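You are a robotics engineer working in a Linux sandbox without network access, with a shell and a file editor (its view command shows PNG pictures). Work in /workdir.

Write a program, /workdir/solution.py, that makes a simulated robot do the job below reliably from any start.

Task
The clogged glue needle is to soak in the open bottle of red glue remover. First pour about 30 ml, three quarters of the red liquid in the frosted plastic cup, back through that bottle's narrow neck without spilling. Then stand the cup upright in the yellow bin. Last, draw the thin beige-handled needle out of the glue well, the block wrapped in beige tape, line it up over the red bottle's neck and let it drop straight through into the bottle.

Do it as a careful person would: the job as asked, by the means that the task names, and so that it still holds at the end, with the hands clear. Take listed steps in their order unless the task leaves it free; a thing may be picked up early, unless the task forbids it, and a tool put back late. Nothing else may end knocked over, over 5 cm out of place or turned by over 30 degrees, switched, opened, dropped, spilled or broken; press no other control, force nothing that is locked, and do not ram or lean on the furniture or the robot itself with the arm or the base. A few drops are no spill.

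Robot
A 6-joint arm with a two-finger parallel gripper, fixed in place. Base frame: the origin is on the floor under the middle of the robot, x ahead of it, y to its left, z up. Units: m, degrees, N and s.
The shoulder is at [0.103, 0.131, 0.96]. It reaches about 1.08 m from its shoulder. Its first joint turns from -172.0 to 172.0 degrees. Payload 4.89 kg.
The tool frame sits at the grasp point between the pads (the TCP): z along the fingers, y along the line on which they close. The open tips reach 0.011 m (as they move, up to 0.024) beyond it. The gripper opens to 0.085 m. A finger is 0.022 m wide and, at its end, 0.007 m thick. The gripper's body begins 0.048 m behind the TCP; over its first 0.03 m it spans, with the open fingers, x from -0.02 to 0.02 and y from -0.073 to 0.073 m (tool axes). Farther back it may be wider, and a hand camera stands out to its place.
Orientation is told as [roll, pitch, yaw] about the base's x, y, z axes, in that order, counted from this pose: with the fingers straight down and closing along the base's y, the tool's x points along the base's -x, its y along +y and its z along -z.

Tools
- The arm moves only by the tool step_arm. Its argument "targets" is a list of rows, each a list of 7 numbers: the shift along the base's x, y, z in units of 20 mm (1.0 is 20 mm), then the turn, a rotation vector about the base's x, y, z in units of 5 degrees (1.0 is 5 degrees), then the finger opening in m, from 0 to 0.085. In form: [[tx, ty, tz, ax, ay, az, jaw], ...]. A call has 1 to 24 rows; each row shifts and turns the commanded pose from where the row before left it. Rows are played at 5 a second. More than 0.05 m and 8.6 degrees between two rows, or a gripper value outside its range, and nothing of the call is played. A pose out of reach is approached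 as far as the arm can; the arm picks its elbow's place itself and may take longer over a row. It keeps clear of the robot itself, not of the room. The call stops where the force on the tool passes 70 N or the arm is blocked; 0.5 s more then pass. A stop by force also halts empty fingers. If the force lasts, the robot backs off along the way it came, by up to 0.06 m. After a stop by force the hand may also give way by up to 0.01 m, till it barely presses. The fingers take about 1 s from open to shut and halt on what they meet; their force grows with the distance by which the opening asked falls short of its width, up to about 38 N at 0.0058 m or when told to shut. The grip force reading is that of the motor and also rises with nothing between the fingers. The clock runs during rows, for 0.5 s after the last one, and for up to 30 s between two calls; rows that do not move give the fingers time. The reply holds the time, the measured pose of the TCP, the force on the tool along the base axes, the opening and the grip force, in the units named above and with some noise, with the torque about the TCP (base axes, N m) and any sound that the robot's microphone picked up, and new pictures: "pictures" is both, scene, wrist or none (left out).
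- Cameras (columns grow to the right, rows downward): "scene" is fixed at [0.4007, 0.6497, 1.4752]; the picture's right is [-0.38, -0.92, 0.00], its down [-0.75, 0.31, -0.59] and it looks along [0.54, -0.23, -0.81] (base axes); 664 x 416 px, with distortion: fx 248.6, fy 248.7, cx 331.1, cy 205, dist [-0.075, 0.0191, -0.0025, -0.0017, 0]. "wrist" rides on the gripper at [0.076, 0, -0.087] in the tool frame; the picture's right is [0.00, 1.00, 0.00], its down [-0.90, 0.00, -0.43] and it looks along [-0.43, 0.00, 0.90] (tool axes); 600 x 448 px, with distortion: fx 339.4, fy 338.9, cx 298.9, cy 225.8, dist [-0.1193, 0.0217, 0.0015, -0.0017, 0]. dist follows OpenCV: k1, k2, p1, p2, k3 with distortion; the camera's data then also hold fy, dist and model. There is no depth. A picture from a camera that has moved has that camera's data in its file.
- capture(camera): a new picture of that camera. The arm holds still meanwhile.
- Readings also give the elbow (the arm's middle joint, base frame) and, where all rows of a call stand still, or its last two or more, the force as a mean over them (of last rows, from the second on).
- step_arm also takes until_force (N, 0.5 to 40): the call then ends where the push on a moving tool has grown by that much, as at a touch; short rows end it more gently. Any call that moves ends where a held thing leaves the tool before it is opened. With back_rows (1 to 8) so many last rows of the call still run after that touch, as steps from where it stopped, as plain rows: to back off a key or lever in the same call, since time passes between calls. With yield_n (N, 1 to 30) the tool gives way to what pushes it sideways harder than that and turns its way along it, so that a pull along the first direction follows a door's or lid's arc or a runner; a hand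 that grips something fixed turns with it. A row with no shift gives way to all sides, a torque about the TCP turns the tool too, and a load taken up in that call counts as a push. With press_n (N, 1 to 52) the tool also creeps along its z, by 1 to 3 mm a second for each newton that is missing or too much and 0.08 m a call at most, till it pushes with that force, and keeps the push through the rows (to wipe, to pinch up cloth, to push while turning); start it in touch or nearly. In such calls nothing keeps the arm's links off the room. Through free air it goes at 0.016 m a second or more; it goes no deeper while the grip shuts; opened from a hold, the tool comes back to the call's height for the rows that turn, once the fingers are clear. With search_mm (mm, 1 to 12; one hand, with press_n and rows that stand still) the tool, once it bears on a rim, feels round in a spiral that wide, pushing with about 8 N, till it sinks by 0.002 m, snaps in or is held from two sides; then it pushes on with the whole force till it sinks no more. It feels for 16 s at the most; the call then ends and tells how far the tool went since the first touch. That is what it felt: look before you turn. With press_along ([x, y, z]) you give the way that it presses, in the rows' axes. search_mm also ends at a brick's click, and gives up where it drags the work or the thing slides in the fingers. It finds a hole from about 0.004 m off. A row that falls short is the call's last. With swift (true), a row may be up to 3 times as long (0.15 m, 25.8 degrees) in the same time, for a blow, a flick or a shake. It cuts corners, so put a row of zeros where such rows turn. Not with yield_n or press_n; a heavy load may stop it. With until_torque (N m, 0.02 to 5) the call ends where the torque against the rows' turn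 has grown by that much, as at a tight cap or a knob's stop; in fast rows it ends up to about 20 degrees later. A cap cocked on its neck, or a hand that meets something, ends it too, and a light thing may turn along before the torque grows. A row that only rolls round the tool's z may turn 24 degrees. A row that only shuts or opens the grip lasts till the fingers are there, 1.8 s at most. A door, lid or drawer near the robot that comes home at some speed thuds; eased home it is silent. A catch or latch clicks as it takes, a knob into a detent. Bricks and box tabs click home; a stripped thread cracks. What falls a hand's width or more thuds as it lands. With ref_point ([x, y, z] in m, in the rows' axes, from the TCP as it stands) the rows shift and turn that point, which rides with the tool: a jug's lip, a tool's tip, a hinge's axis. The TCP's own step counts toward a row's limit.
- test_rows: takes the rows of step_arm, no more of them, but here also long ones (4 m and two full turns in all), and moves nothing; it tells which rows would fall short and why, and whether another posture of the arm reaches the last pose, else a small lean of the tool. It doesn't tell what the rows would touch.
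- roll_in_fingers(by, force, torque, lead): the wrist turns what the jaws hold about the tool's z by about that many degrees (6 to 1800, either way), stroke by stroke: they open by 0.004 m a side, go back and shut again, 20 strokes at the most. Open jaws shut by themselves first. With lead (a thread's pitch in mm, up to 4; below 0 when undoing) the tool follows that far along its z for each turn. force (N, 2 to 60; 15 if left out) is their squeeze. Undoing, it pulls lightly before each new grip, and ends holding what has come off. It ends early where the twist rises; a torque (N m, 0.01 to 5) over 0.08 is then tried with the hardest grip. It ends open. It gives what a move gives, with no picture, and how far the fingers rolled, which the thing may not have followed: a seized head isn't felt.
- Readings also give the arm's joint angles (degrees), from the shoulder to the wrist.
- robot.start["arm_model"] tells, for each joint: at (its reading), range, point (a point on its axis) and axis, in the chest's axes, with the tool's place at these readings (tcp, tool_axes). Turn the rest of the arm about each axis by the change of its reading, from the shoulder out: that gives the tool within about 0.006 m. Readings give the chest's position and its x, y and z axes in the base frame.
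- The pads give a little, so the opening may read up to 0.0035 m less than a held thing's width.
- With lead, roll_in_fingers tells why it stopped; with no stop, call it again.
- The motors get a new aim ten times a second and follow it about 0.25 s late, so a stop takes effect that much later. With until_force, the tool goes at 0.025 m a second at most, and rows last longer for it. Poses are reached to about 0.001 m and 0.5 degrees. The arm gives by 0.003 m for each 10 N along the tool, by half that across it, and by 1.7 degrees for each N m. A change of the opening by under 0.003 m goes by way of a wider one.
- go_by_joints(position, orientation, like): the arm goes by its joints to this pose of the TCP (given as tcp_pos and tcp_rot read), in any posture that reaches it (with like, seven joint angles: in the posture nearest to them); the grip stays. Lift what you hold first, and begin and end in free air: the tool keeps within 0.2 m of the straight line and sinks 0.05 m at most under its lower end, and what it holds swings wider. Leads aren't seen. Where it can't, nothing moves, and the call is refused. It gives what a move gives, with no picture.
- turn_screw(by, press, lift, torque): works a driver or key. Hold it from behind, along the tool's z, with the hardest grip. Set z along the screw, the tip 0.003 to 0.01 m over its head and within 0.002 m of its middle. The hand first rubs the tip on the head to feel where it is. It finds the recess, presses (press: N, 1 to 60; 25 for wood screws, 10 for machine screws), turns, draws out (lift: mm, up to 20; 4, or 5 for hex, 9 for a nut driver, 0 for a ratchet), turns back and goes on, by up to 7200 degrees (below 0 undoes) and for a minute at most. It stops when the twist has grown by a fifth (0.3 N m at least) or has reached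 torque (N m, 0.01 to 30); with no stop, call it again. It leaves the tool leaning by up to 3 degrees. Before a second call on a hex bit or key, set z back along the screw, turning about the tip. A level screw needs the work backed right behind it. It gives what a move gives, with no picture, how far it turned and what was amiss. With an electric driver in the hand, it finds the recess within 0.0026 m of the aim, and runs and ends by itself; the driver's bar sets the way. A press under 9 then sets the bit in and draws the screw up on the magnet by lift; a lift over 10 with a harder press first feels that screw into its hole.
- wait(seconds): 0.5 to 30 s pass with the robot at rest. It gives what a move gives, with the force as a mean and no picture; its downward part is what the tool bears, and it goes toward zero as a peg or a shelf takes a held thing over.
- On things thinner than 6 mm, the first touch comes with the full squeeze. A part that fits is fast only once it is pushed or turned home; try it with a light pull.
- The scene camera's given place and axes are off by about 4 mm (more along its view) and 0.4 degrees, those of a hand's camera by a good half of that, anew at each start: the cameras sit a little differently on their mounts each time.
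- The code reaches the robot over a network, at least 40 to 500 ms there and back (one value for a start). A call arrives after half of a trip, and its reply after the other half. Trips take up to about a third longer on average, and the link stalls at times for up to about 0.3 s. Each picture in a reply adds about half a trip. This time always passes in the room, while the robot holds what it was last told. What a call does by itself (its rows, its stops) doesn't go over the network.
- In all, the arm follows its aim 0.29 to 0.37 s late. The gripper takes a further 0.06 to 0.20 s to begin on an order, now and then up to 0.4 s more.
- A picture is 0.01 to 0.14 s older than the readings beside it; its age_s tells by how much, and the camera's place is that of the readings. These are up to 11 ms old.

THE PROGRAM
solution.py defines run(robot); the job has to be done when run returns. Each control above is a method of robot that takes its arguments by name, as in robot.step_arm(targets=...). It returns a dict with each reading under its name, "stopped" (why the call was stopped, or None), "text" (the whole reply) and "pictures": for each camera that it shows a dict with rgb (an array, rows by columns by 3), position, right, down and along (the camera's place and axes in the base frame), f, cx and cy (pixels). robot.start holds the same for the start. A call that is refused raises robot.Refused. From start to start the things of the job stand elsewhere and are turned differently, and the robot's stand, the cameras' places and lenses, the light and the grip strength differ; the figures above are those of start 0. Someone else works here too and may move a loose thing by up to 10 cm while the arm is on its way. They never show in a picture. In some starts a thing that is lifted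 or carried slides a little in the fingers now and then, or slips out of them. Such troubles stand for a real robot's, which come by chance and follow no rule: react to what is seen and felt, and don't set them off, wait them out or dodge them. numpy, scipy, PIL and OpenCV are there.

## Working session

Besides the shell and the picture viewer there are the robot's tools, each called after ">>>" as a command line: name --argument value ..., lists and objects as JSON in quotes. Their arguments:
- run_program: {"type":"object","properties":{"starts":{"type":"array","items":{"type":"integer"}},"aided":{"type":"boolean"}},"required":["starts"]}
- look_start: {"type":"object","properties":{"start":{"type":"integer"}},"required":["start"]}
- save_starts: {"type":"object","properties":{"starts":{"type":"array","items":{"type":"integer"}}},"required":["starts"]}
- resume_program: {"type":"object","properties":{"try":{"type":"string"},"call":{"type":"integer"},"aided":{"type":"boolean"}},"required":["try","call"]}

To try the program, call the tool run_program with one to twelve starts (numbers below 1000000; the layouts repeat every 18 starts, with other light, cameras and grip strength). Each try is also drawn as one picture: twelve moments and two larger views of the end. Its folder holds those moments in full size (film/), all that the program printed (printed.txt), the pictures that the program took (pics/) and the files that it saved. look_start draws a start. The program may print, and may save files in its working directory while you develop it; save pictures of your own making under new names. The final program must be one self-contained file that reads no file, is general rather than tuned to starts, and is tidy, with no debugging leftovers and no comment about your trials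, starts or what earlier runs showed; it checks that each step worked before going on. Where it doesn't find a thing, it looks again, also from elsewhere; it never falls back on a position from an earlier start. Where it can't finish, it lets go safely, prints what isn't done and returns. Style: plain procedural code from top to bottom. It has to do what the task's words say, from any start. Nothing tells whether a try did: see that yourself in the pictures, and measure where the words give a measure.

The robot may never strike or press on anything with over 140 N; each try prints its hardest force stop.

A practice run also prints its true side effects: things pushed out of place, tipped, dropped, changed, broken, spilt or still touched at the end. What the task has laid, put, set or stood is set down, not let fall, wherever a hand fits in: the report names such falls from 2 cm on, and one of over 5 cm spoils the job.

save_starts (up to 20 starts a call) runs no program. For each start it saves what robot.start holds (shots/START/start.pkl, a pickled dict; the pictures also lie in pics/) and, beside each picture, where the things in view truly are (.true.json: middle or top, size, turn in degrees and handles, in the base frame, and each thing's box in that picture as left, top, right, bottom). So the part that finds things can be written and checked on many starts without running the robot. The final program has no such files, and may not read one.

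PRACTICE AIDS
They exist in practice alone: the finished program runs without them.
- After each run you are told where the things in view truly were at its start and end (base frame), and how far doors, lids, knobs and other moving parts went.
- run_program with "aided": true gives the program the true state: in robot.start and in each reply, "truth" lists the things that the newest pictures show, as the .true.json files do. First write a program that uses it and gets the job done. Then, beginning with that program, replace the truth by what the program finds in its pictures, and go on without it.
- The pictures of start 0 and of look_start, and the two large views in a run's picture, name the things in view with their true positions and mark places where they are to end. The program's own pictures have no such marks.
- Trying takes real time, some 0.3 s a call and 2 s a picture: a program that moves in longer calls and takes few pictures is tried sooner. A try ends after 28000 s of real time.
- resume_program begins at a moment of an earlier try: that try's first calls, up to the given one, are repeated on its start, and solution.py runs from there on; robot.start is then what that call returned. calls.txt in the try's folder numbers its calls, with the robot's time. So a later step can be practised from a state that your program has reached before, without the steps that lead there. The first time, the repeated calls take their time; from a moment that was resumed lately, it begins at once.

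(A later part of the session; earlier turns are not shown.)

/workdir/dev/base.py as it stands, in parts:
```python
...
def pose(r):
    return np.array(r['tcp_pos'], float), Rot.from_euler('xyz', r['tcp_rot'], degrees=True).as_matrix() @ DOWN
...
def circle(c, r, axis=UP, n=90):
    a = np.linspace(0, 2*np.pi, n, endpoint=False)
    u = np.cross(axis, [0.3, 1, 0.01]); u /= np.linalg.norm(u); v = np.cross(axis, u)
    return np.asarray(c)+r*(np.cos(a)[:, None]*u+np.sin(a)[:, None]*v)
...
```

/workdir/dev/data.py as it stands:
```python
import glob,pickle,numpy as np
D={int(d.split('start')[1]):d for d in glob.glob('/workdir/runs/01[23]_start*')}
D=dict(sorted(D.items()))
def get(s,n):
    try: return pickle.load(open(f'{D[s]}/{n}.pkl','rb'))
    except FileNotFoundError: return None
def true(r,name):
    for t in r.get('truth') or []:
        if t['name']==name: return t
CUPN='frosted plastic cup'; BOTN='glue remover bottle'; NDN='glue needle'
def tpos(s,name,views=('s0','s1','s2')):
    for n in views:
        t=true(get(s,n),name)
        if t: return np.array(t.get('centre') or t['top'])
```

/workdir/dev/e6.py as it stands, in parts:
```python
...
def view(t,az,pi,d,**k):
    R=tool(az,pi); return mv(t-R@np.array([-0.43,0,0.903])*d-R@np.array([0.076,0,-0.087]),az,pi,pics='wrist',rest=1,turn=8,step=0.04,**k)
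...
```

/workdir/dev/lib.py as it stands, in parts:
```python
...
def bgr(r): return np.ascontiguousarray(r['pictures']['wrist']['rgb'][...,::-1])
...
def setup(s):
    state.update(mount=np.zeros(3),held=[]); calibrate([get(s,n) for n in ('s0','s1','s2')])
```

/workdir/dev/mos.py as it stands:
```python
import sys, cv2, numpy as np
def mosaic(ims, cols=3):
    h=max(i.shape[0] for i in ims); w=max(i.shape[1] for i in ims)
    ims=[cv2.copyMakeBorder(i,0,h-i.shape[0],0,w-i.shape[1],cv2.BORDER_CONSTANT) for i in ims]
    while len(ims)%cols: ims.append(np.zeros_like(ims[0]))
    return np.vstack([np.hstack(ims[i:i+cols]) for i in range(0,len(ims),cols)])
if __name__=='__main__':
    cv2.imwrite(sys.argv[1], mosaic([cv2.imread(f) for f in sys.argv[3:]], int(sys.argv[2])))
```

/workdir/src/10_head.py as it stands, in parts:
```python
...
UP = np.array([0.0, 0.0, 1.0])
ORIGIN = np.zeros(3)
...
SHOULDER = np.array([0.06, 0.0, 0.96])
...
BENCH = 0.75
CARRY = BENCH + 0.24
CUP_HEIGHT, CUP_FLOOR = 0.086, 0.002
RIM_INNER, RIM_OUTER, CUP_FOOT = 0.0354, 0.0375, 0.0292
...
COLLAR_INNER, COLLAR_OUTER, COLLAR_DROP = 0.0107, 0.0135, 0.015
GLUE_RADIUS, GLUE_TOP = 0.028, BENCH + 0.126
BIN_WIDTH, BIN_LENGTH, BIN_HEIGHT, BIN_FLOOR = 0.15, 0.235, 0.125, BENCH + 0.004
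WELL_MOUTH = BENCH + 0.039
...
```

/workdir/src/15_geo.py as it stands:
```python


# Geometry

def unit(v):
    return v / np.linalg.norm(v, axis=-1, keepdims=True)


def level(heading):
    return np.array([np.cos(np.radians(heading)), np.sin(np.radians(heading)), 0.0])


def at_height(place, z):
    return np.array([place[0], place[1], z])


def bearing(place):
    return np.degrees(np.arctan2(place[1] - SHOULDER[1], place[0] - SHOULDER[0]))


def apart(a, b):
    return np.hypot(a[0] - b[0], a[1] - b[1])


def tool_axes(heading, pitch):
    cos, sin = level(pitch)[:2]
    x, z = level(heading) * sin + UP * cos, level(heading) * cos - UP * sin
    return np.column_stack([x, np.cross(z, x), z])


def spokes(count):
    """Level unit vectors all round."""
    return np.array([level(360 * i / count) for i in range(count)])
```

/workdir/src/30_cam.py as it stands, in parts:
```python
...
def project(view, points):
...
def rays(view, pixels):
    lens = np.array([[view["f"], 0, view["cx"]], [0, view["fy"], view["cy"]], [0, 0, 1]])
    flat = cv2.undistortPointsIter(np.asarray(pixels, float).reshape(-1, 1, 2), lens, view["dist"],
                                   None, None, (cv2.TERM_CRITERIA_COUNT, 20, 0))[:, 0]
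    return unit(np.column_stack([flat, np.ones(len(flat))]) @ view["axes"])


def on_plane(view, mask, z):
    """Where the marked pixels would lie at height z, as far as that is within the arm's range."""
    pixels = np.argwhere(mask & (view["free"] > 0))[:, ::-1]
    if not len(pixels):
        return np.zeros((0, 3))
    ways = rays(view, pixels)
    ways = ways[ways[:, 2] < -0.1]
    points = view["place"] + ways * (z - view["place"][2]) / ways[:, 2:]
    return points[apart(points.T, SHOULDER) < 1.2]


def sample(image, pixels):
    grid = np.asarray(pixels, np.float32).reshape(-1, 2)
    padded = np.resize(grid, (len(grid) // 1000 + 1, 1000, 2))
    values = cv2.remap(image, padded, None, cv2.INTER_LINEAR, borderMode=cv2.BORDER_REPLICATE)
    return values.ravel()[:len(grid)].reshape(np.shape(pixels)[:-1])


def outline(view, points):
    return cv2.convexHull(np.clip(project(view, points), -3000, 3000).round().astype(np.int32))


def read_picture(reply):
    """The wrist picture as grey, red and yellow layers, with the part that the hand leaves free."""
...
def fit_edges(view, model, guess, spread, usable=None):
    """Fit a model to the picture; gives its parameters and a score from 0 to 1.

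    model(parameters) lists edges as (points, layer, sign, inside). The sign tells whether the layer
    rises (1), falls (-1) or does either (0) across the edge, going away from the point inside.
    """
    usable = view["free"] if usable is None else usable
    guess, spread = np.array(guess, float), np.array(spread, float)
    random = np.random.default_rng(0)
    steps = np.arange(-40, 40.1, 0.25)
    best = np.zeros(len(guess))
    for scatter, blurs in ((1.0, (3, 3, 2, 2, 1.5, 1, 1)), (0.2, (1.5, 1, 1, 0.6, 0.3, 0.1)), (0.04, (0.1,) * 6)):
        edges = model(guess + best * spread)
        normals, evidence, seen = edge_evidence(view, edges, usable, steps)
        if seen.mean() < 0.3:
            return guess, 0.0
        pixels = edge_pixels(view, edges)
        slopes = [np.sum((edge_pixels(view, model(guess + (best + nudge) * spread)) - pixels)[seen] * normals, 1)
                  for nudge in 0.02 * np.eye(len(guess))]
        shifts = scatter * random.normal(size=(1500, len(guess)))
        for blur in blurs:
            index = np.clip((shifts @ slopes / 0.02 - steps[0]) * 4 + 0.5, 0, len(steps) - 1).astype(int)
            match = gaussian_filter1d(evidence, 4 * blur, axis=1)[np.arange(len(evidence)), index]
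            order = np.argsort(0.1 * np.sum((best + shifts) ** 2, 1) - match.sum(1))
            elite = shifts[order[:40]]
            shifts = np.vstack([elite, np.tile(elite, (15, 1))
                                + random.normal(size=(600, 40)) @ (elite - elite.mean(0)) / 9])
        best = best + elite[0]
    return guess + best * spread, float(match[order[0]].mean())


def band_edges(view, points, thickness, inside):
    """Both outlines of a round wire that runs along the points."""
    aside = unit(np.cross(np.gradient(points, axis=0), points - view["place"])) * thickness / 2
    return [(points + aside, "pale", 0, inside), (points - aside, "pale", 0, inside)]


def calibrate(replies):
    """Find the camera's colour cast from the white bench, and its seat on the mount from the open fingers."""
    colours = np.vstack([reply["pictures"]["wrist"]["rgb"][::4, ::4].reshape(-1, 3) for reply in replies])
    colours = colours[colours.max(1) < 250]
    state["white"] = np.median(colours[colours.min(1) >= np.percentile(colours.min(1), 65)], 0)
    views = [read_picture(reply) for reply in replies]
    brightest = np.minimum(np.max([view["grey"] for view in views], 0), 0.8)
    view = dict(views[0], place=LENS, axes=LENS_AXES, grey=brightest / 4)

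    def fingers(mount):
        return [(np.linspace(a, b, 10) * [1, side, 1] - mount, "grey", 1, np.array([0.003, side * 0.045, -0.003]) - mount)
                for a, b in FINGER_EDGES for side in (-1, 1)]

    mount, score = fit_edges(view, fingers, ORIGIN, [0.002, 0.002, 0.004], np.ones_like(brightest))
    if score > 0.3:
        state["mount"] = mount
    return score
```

View /workdir/pics/m.png

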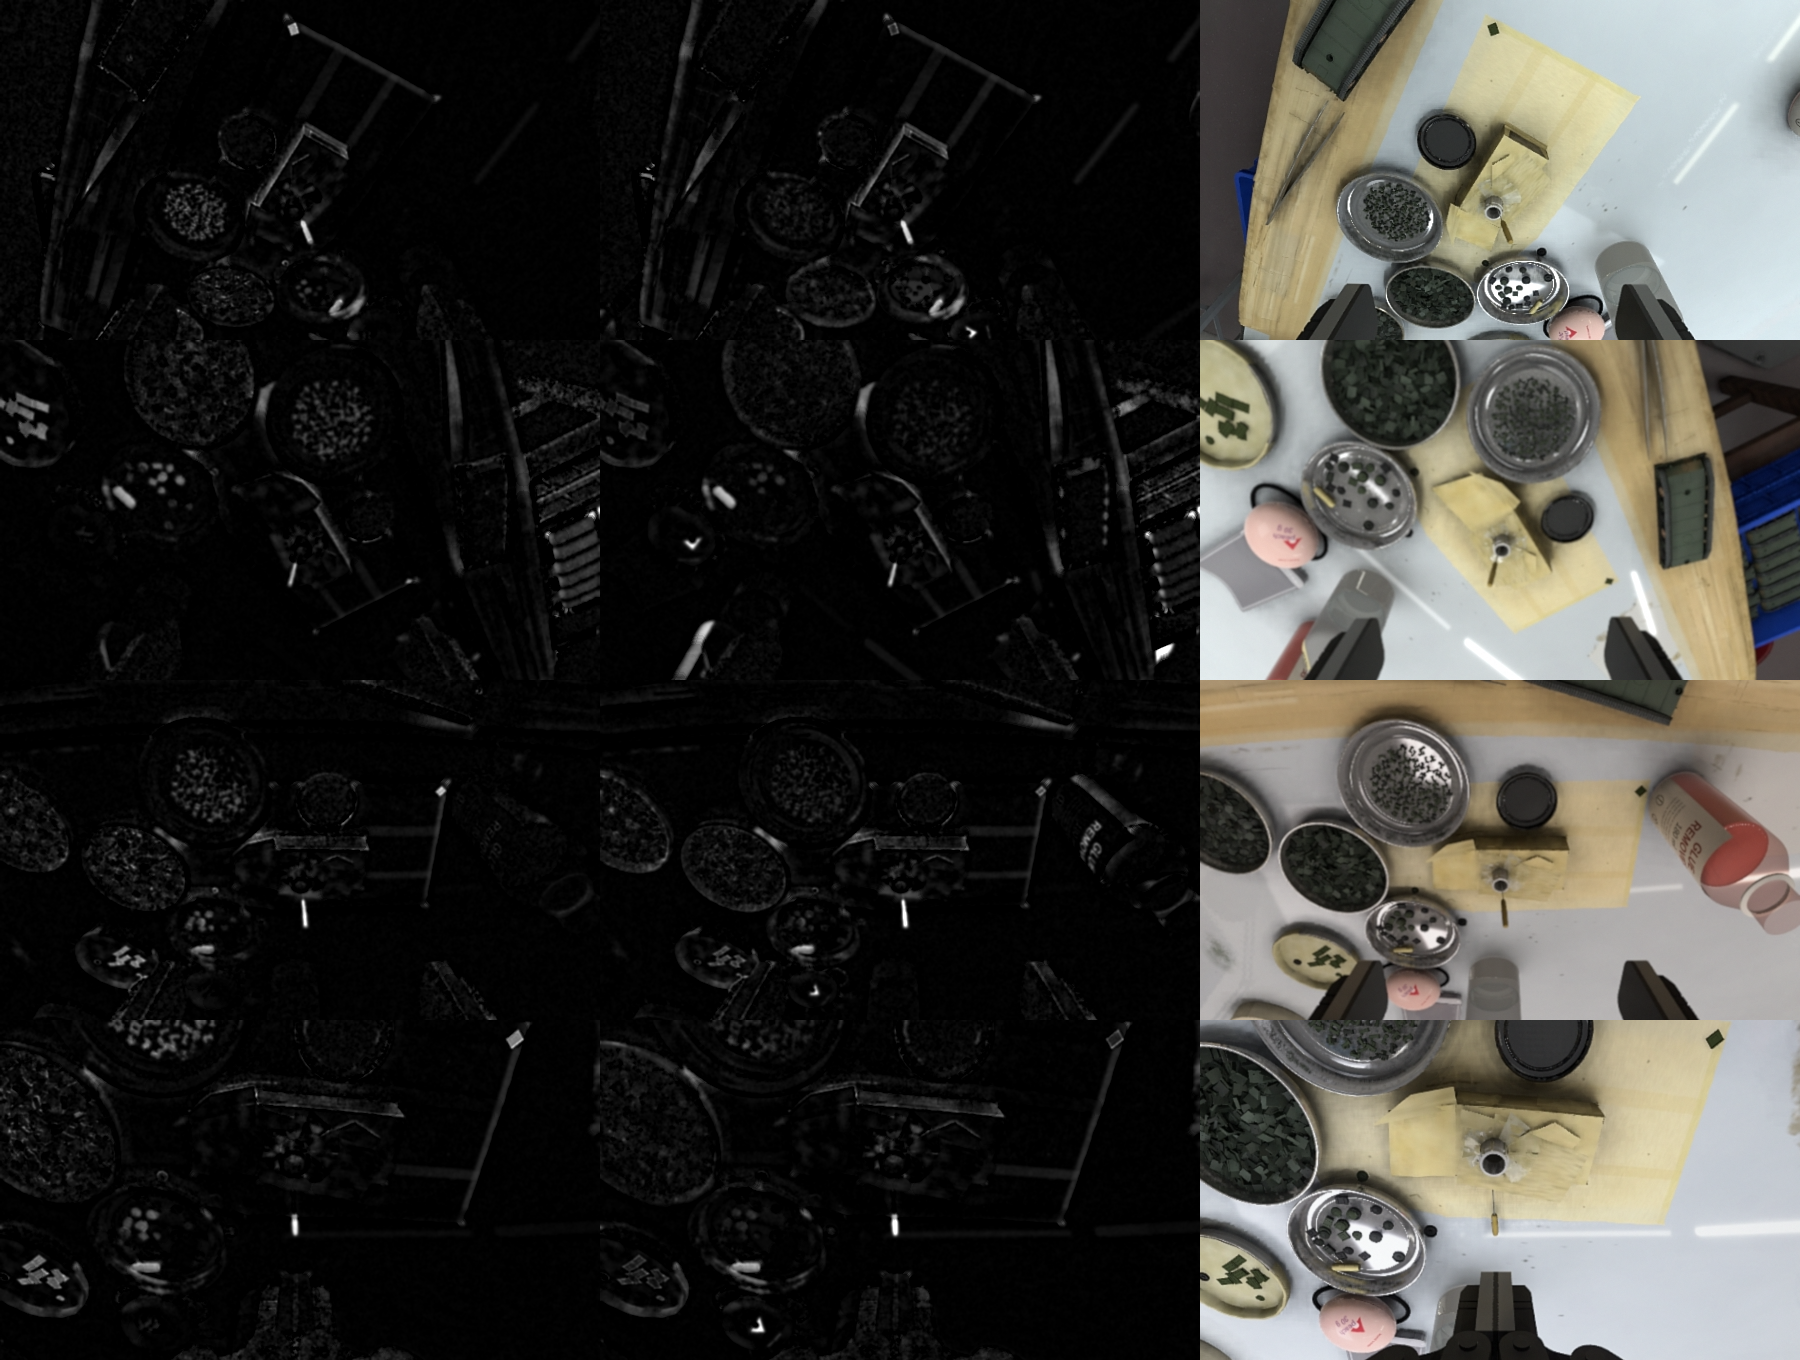

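View /workdir/pics/m1.png

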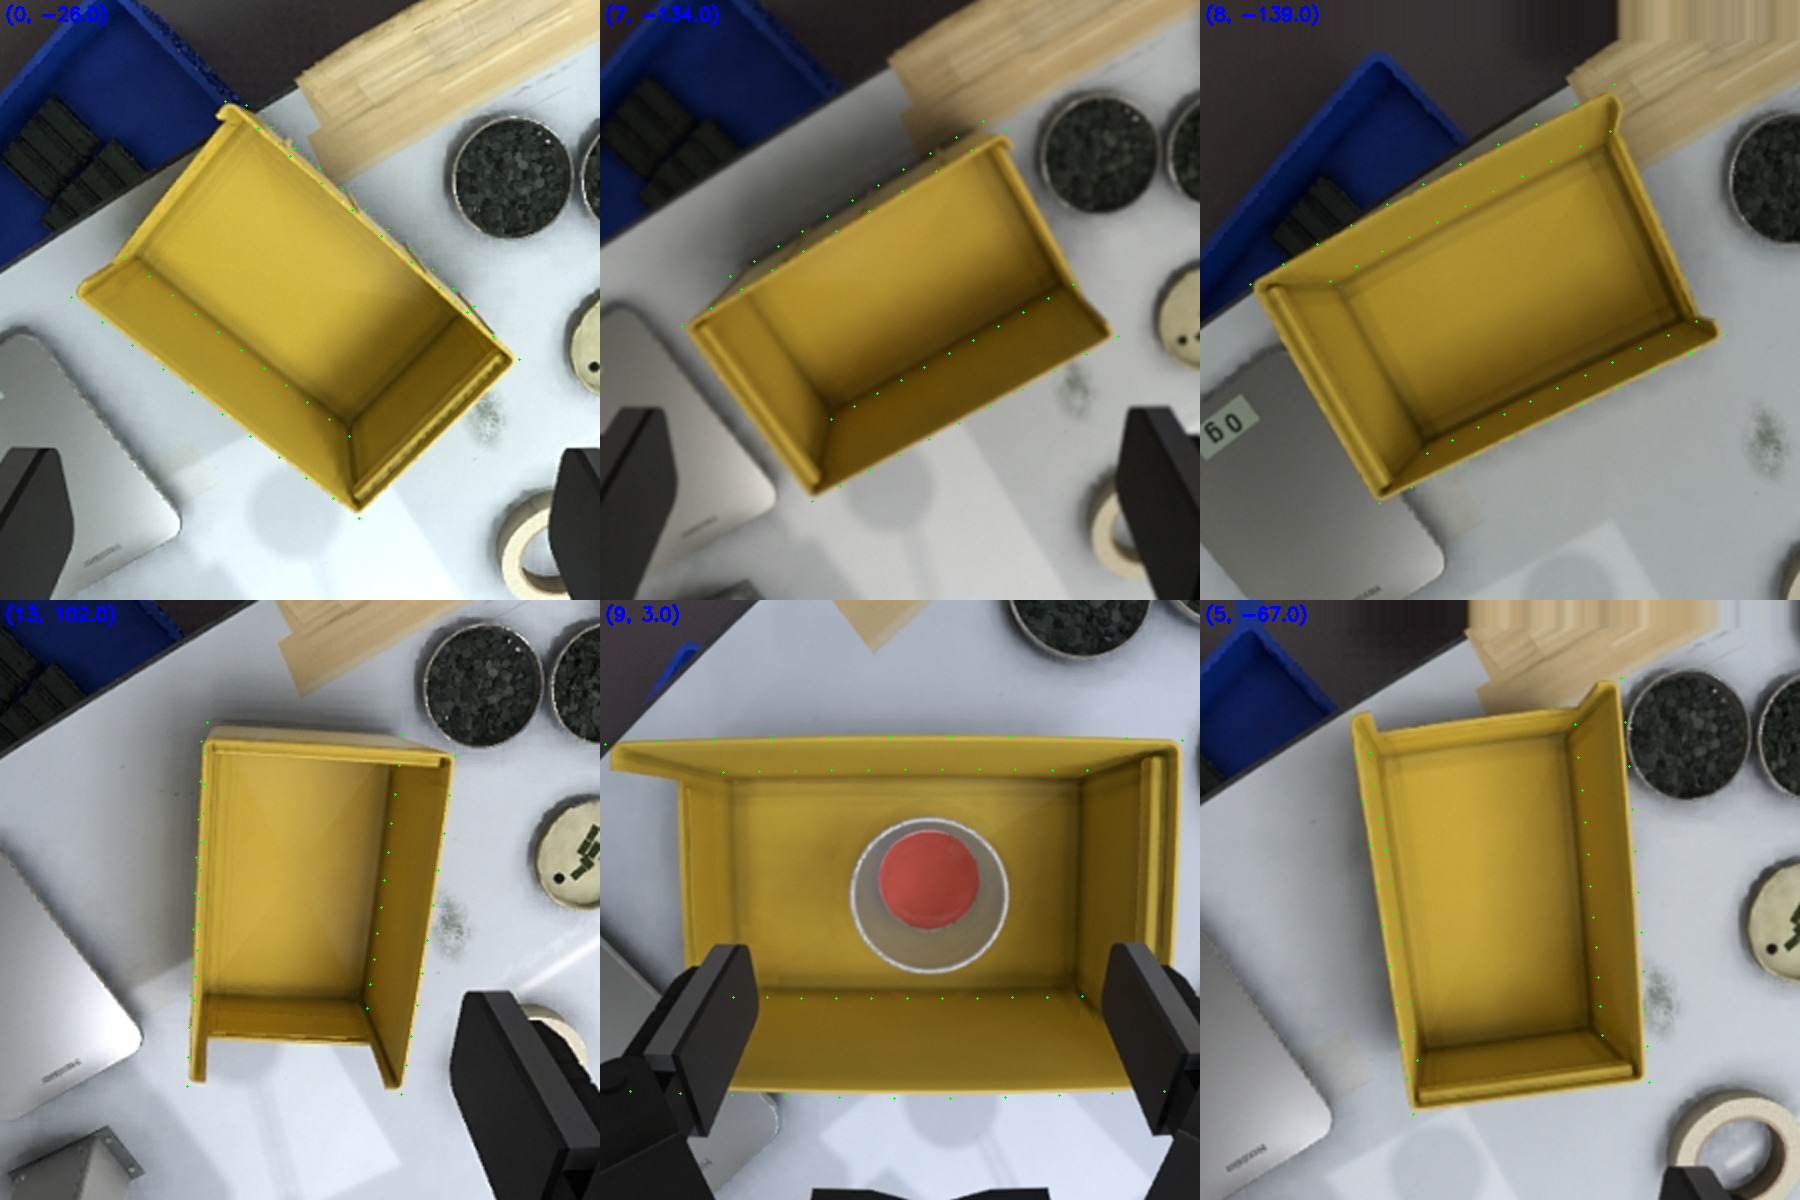

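```bash
cd /workdir; python3 - <<'E'
s=open('src/10_head.py').read()
a=s.index('CUP_HEIGHT, CUP'); b=s.index('GLUE_RADIUS')
s=s[:a]+"""RIM_HEIGHT, RIM_RADIUS, RIM_THICKNESS = 0.085, 0.0364, 0.002
CUP_DEPTH, CUP_MOUTH, CUP_FLOOR = 0.083, 0.0356, 0.0292
BOTTLE_RADIUS, NECK_RADIUS, NECK_TOP = 0.0235, 0.011, BENCH + 0.133
COLLAR_RADIUS, COLLAR_DROP, COLLAR_THICKNESS = 0.0135, 0.0157, 0.0022
"""+s[b:]
s=s.replace("BIN_FLOOR = 0.15, 0.235,","BIN_FLOOR = 0.148, 0.232,")
open('src/10_head.py','w').write(s)
s=open('src/15_geo.py').read()
s=s[:s.index('def spokes')]+'''def arc(start, end, count):
    """Level unit vectors from one heading to another."""
    angles = np.radians(np.linspace(start, end, count))
    return np.column_stack([np.cos(angles), np.sin(angles), np.zeros(count)])


def spokes(count):
    return arc(0, 360 - 360 / count, count)
'''
s=s.replace('''def bearing(place):
    return np.degrees(np.arctan2(place[1] - SHOULDER[1], place[0] - SHOULDER[0]))
''','''def heading_of(way):
    return np.degrees(np.arctan2(way[1], way[0]))


def facing(place):
    """The heading from a place to the robot: the middle of the wrist's range there."""
    return heading_of(place - SHOULDER) + 180
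''')
open('src/15_geo.py','w').write(s)
s=open('src/30_cam.py').read()
a=s.index('def on_plane'); b=s.index('def sample')
s=s[:a]+'''def on_plane(view, pixels, z):
    ways = rays(view, pixels)
    return view["place"] + ways * (z - view["place"][2]) / np.minimum(ways[:, 2:], -0.01)


'''+s[b:]
s=s.replace('''def outline(''','''def probe(view, layer, places, offsets):
    """A layer's values at these offsets round each of the places."""
    return sample(view[layer], project(view, places[:, None] + offsets))


def outline(''')
open('src/30_cam.py','w').write(s)
E
cat > src/40_find.py <<'E'


# Finding things on the bench. Each spot_ function gives (score, place) for one picture.

NOTHING = (0.0, None)


def best_of(finds):
    return max(finds, key=lambda find: find[0], default=NOTHING)


def red_patches(view, z):
    """Middles of the red patches that have about a vessel's width, taken to lie at height z."""
    mask = ((view["red"] > 0.07) & (view["grey"] > 0.15)).astype(np.uint8)
    depth = cv2.distanceTransform(cv2.morphologyEx(mask, cv2.MORPH_CLOSE, np.ones((7, 7))), cv2.DIST_L2, 5)
    depth *= view["free"]
    for _ in range(12):
        _, size, _, pixel = cv2.minMaxLoc(depth)
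        cv2.circle(depth, pixel, int(size) + 2, 0, -1)
        place = on_plane(view, pixel, z)[0]
        if 0.009 < size * np.linalg.norm(place - view["place"]) / view["f"] < 0.05 and apart(place, SHOULDER) < 1.25:
            yield place


def fit_standing_cup(view, rim, spread):
    ring = spokes(48)

    def model(p):
        middle, pool = np.array([p[0], p[1], p[2]]), np.array([p[0], p[1], p[2] - p[3]])
        return (band_edges(view, middle + RIM_RADIUS * ring, RIM_THICKNESS, middle)
                + [(pool + cup_radius(p[3]) * ring, "red", -1, pool)])

    found, scores = fit_edges(view, model, [*rim, 0.072], [spread, spread, 0.001, 0.004])
    return min(scores[:2].mean(), scores[2]), found[:3]


def spot_cup(view):
    return best_of(fit_standing_cup(view, at_height(place, BENCH + RIM_HEIGHT), 0.008)
                   for place in red_patches(view, BENCH + 0.012))


def neck_edges(view, neck):
    away = heading_of(neck - view["place"])
    far = arc(away - 85, away + 85, 20)
    top = neck - UP * COLLAR_DROP
    under = top - UP * COLLAR_THICKNESS
    return [(neck + NECK_RADIUS * far, "pale", 1, neck), (top + COLLAR_RADIUS * far, "pale", 0, top),
            (top - NECK_RADIUS * far, "red", -1, top), (under + NECK_RADIUS * far, "pale", 0, under),
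            (under - COLLAR_RADIUS * far, "red", 1, under)]


def fit_bottle(view, neck, spread):
    away = heading_of(neck - view["place"])
    wall = np.linspace(-0.12, -0.04, 16)[:, None] * UP

    def model(p):
        sides = [(p + wall + side * BOTTLE_RADIUS * level(away + 90), "pale", 0, p + wall) for side in (-1, 1)]
        return neck_edges(view, p) + (sides if spread > 0.003 else [])

    found, scores = fit_edges(view, model, neck, [spread, spread, 0.001])
    return np.sqrt(scores[:5].mean() * scores[[2, 4]].mean()), found


def spot_bottle(view):
    return best_of(fit_bottle(view, at_height(place, NECK_TOP), 0.01)
                   for place in red_patches(view, BENCH + 0.08))


def marked_places(view, mask, z, stride):
    """Where the marked pixels would lie at height z, as far as that is near the robot."""
    pixels = np.argwhere((mask & (view["free"] > 0))[::stride, ::stride])[:, ::-1] * stride
    places = on_plane(view, pixels, z) if len(pixels) else np.zeros((0, 3))
    return places[apart(places.T, SHOULDER) < 1.25]


def peak(scores, places):
    if not len(places) or scores.max() <= 0:
        return NOTHING
    top = (scores > 0.8 * scores.max()) & (apart(places.T, places[scores.argmax()]) < 0.012)
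    return float(scores.max()), places[top].mean(0)


def spot_glue_bottle(view):
    """The clear bottle is only in the way: an even white cap over a grey body."""
    neutral = np.hypot(view["red"], view["yellow"]) < 0.07
    bright = cv2.blur(view["grey"], (7, 7)) > cv2.blur(view["grey"], (41, 41)) + 0.04
    places = marked_places(view, neutral & bright, GLUE_TOP, 2)
    cap = probe(view, "grey", places, np.vstack([0.01 * spokes(10), 0.005 * spokes(4)])).min(1)
    body = np.vstack([0.021 * spokes(12) - UP * drop for drop in (0.045, 0.08, 0.115)])
    shade = probe(view, "grey", places, body) / np.maximum(cap[:, None], 0.8)
    greyish = (shade > 0.3) & (shade < 0.85) & (np.abs(probe(view, "yellow", places, body)) < 0.07)
    greyish &= probe(view, "red", places, body) < 0.03
    edge = np.clip((cap[:, None] - probe(view, "grey", places, 0.018 * spokes(16))) / 0.08, 0, 1)
    return peak(greyish.mean(1) * edge.mean(1) * (cap > 0.8), places)


def spot_well(view):
    """The well's mouth is a dark hole in a grey ring, with beige tape all round."""
    mask = (view["grey"] < 0.5) & (view["yellow"] < 0.12) & (cv2.blur(view["yellow"], (41, 41)) > 0.08)
    places = marked_places(view, mask, WELL_MOUTH, 1)
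    hole = probe(view, "grey", places, 0.002 * spokes(6)).max(1)
    ring = np.minimum(probe(view, "grey", places, 0.0058 * spokes(12)), 0.6).mean(1)
    bare = np.clip((0.16 - probe(view, "yellow", places, 0.005 * spokes(12))) / 0.06, 0, 1).mean(1)
    top = 0.019 * spokes(16) - UP * 0.015
    tape = np.clip(probe(view, "yellow", places, top) / 0.12, 0, 1) * (probe(view, "grey", places, top) > 0.4)
    return peak(np.clip((ring - hole) / 0.3, 0, 1) * bare * tape.mean(1) ** 3, places)


def spot_bin(view):
    """Match the bin's outline to the deep yellow in the picture. Its place is (x, y, heading of the low front)."""
    mask = ((view["yellow"] > 0.36) & (view["grey"] > 0.12)).astype(np.uint8)
    mask = cv2.morphologyEx(cv2.morphologyEx(mask, cv2.MORPH_OPEN, np.ones((5, 5))), cv2.MORPH_CLOSE, np.ones((7, 7)))
    places = marked_places(view, mask > 0, BENCH + BIN_HEIGHT / 2, 4)
    if len(places) < 150:
        return NOTHING
    free = view["free"][::2, ::2] > 0
    yellow = (mask[::2, ::2] > 0) & free
    across = np.linspace(-0.5, 0.5, 5)
    parts = [np.stack(np.meshgrid(*spans), -1).reshape(-1, 3) * [BIN_LENGTH, BIN_WIDTH, BIN_HEIGHT] for spans in (
        (across, across, [0, 0.55]), ([-0.5], across, [0, 1]),
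        (across, [-0.5, -0.45], [0, 1]), (across, [0.45, 0.5], [0, 1]))]

    def mismatch(pose):
        drawn = np.zeros(free.shape, np.uint8)
        for part in parts:
            points = at_height(pose, BENCH) + part @ [level(pose[2]), level(pose[2] + 90), UP]
            cv2.fillConvexPoly(drawn, outline(view, points), 1, shift=1)
        drawn = (drawn > 0) & free
        return 1 - np.count_nonzero(drawn & yellow) / np.count_nonzero(drawn | yellow)

    fits = []
    for heading in range(0, 360, 45):
        guess = at_height(np.median(places, 0), heading)
        simplex = guess + np.vstack([ORIGIN, np.diag([0.03, 0.03, 20])])
        fits.append(minimize(mismatch, guess, method="Nelder-Mead", options={"initial_simplex": simplex, "maxfev": 100}))
    return best_of((1 - fit.fun, fit.x) for fit in fits)


def cup_radius(depth):
    return CUP_MOUTH + (CUP_FLOOR - CUP_MOUTH) * depth / CUP_DEPTH
E
python3 - <<'E'
s=open('/workdir/src/30_cam.py').read()
s=s.replace("gives its parameters and a score from 0 to 1.","gives its parameters and each edge's score, from 0 to 1.")
s=s.replace("return guess, 0.0","return guess, np.zeros(len(edges))")
s=s.replace("""    return guess + best * spread, float(match[order[0]].mean())""","""    owners = np.repeat(np.arange(len(edges)), [len(edge[0]) for edge in edges])[seen]
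    counts = np.maximum(np.bincount(owners, minlength=len(edges)), [len(edge[0]) / 2 for edge in edges])
    return guess + best * spread, np.bincount(owners, match[order[0]], len(edges)) / counts""")
s=s.replace("""mount, score = fit""","mount, scores = fit").replace("if score > 0.3:","if scores.mean() > 0.3:").replace("    return score\n","")
open('/workdir/src/30_cam.py','w').write(s)
E
cat > dev/t_spot.py <<'E'
from lib import *
from multiprocessing import Pool
cv2.setNumThreads(1)
W={'cup':(spot_cup,CUPN,'s0 s1 s2 g0 g1 n8 n1'),'bot':(spot_bottle,BOTN,'s0 s1 s2 g0 l4 l5 n8 n12 n0'),'glue':(spot_glue_bottle,'glue bottle','s0 s1 s2'),'well':(spot_well,NDN,'s0 s1 s2 n0 n1 n2 n3 b3'),'bin':(spot_bin,'reject bin','s0 s1 s2 b3 n0')}
def one(a):
    k,s=a; f,name,views=W[k]; setup(s); p=tpos(s,name); out=[]
    for n in views.split():
        r=get(s,n)
        if r is None: continue
        t=time.time(); q,x=f(read_picture(r)); t=time.time()-t
        e=999 if x is None else apart(x,p)*1000
        if k=='bin' and x is not None: e+=abs((x[2]+90-true(get(s,'s0'),name)['yaw']+90)%180-90)
        out.append((n,s,q,e,t))
    return out
for k in sys.argv[1:]:
    with Pool(2) as P: R=sum(P.map(one,[(k,s) for s in D]),[])
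    for n in W[k][2].split():
        good=[r for r in R if r[0]==n and r[3]<12]; bad=sorted([r for r in R if r[0]==n and r[3]>=12],key=lambda r:-r[2])
        print(k,n,'good',len(good),np.round(sorted(r[2] for r in good)[:4],2),'err',round(max([r[3] for r in good],default=0),1),'bad',[(r[1],round(float(r[2]),2),round(r[3])) for r in bad[:4]],'t',round(max(r[4] for r in R if r[0]==n),2))
E
export OMP_NUM_THREADS=1; python3 dev/t_spot.py cup bot glue well bin
```

```text
cup s0 good 0 [] err 0 bad [(8, 0.34, 398), (15, 0.34, 293), (13, 0.33, 319), (6, 0.31, 357)] t 0.37
cup s1 good 18 [0.61 0.63 0.63 0.64] err 3.6 bad [] t 0.29
cup s2 good 18 [0.64 0.64 0.64 0.65] err 3.6 bad [] t 0.28
cup g0 good 18 [0.58 0.6  0.6  0.61] err 1.7 bad [] t 0.3
cup g1 good 18 [0.56 0.58 0.58 0.58] err 1.4 bad [] t 0.26
cup n8 good 0 [] err 0 bad [(10, 0.26, 342), (2, 0.22, 313), (12, 0.18, 394), (11, 0.16, 164)] t 0.27
cup n1 good 0 [] err 0 bad [(4, 0.36, 185), (8, 0.25, 421), (6, 0.24, 140), (2, 0.23, 346)] t 0.24
bot s0 good 0 [] err 0 bad [(9, 0.3, 977), (6, 0.29, 695), (8, 0.28, 842), (14, 0.26, 885)] t 0.37
bot s1 good 14 [0.45 0.54 0.54 0.56] err 2.6 bad [(7, 0.37, 613), (16, 0.37, 209), (17, 0.36, 241), (0, 0.19, 478)] t 0.21
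bot s2 good 16 [0.49 0.51 0.53 0.54] err 5.0 bad [(0, 0.33, 214), (16, 0.24, 288)] t 0.28
bot g0 good 7 [0.22 0.61 0.64 0.7 ] err 2.6 bad [(5, 0.2, 204), (11, 0.2, 26), (17, 0.19, 226), (7, 0.17, 416)] t 0.24
bot l4 good 4 [0.56 0.65 0.68 0.69] err 2.4 bad [(9, 0.32, 252), (12, 0.3, 280), (3, 0.29, 275), (8, 0.29, 289)] t 0.3
bot l5 good 18 [0.58 0.58 0.58 0.59] err 2.1 bad [] t 0.29
bot n8 good 17 [0.64 0.64 0.65 0.65] err 1.5 bad [] t 0.37
bot n12 good 17 [0.65 0.66 0.66 0.66] err 1.8 bad [] t 0.27
bot n0 good 2 [0.53 0.67] err 1.6 bad [(8, 0.26, 408), (16, 0.25, 231), (12, 0.25, 171), (3, 0.25, 432)] t 0.18
glue s0 good 0 [] err 0 bad [(13, 0.66, 572), (10, 0.64, 572), (4, 0.54, 568), (3, 0.5, 734)] t 0.12
glue s1 good 18 [0.76 0.78 0.78 0.86] err 2.8 bad [] t 0.1
glue s2 good 18 [0.95 0.96 0.97 0.97] err 3.3 bad [] t 0.08
well s0 good 17 [0.47 0.6  0.67 0.71] err 8.5 bad [(6, 0.12, 20)] t 0.02
well s1 good 18 [0.8  0.83 0.91 0.93] err 7.5 bad [] t 0.03
well s2 good 18 [0.71 0.78 0.78 0.78] err 6.5 bad [] t 0.02
well n0 good 18 [0.92 0.93 0.93 0.93] err 6.1 bad [] t 0.04
well n1 good 18 [0.9  0.92 0.93 0.93] err 5.7 bad [] t 0.06
well n2 good 18 [0.87 0.94 0.94 0.94] err 6.3 bad [] t 0.03
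well n3 good 18 [0.87 0.93 0.93 0.94] err 5.8 bad [] t 0.05
well b3 good 0 [] err 0 bad [(15, 0.76, 286), (16, 0.19, 282), (5, 0.19, 445), (6, 0.18, 266)] t 0.02
bin s0 good 16 [0.83 0.85 0.86 0.87] err 11.1 bad [(11, 0.91, 16), (16, 0.77, 48)] t 0.18
bin s1 good 0 [] err 0 bad [(11, 0.96, 34), (8, 0.96, 136), (14, 0.96, 45), (7, 0.96, 43)] t 0.17
bin s2 good 0 [] err 0 bad [(0, 0.0, 999), (1, 0.0, 999), (2, 0.0, 999), (3, 0.0, 999)] t 0.01
bin b3 good 18 [0.84 0.84 0.84 0.84] err 3.1 bad [] t 0.18
bin n0 good 0 [] err 0 bad [(15, 0.86, 18), (4, 0.86, 45), (0, 0.0, 999), (1, 0.0, 999)] t 0.17
```

```bash
cd /workdir; cat > dev/t_bin.py <<'E'
from lib import *
ims=[]
for s,n in ((11,'s0'),(16,'s0'),(3,'s0'),(13,'s0'),(17,'s0'),(9,'b0'),(6,'b0'),(12,'s0')):
    setup(s); r=get(s,n); v=read_picture(r); q,x=spot_bin(v)
    im=bgr(r); cv2.putText(im,f'{s} {q:.2f}',(5,20),0,.7,(0,0,255),2)
    y=cv2.applyColorMap(np.clip(v['yellow']*400,0,255).astype(np.uint8),cv2.COLORMAP_JET); y[v['free']==0]//=2
    ims+=[cv2.resize(i,None,fx=.75,fy=.75) for i in (im,y)]
cv2.imwrite('/workdir/pics/m.png',mosaic(ims,4))
E
python3 dev/t_bin.py
```

```text
(no output)
```

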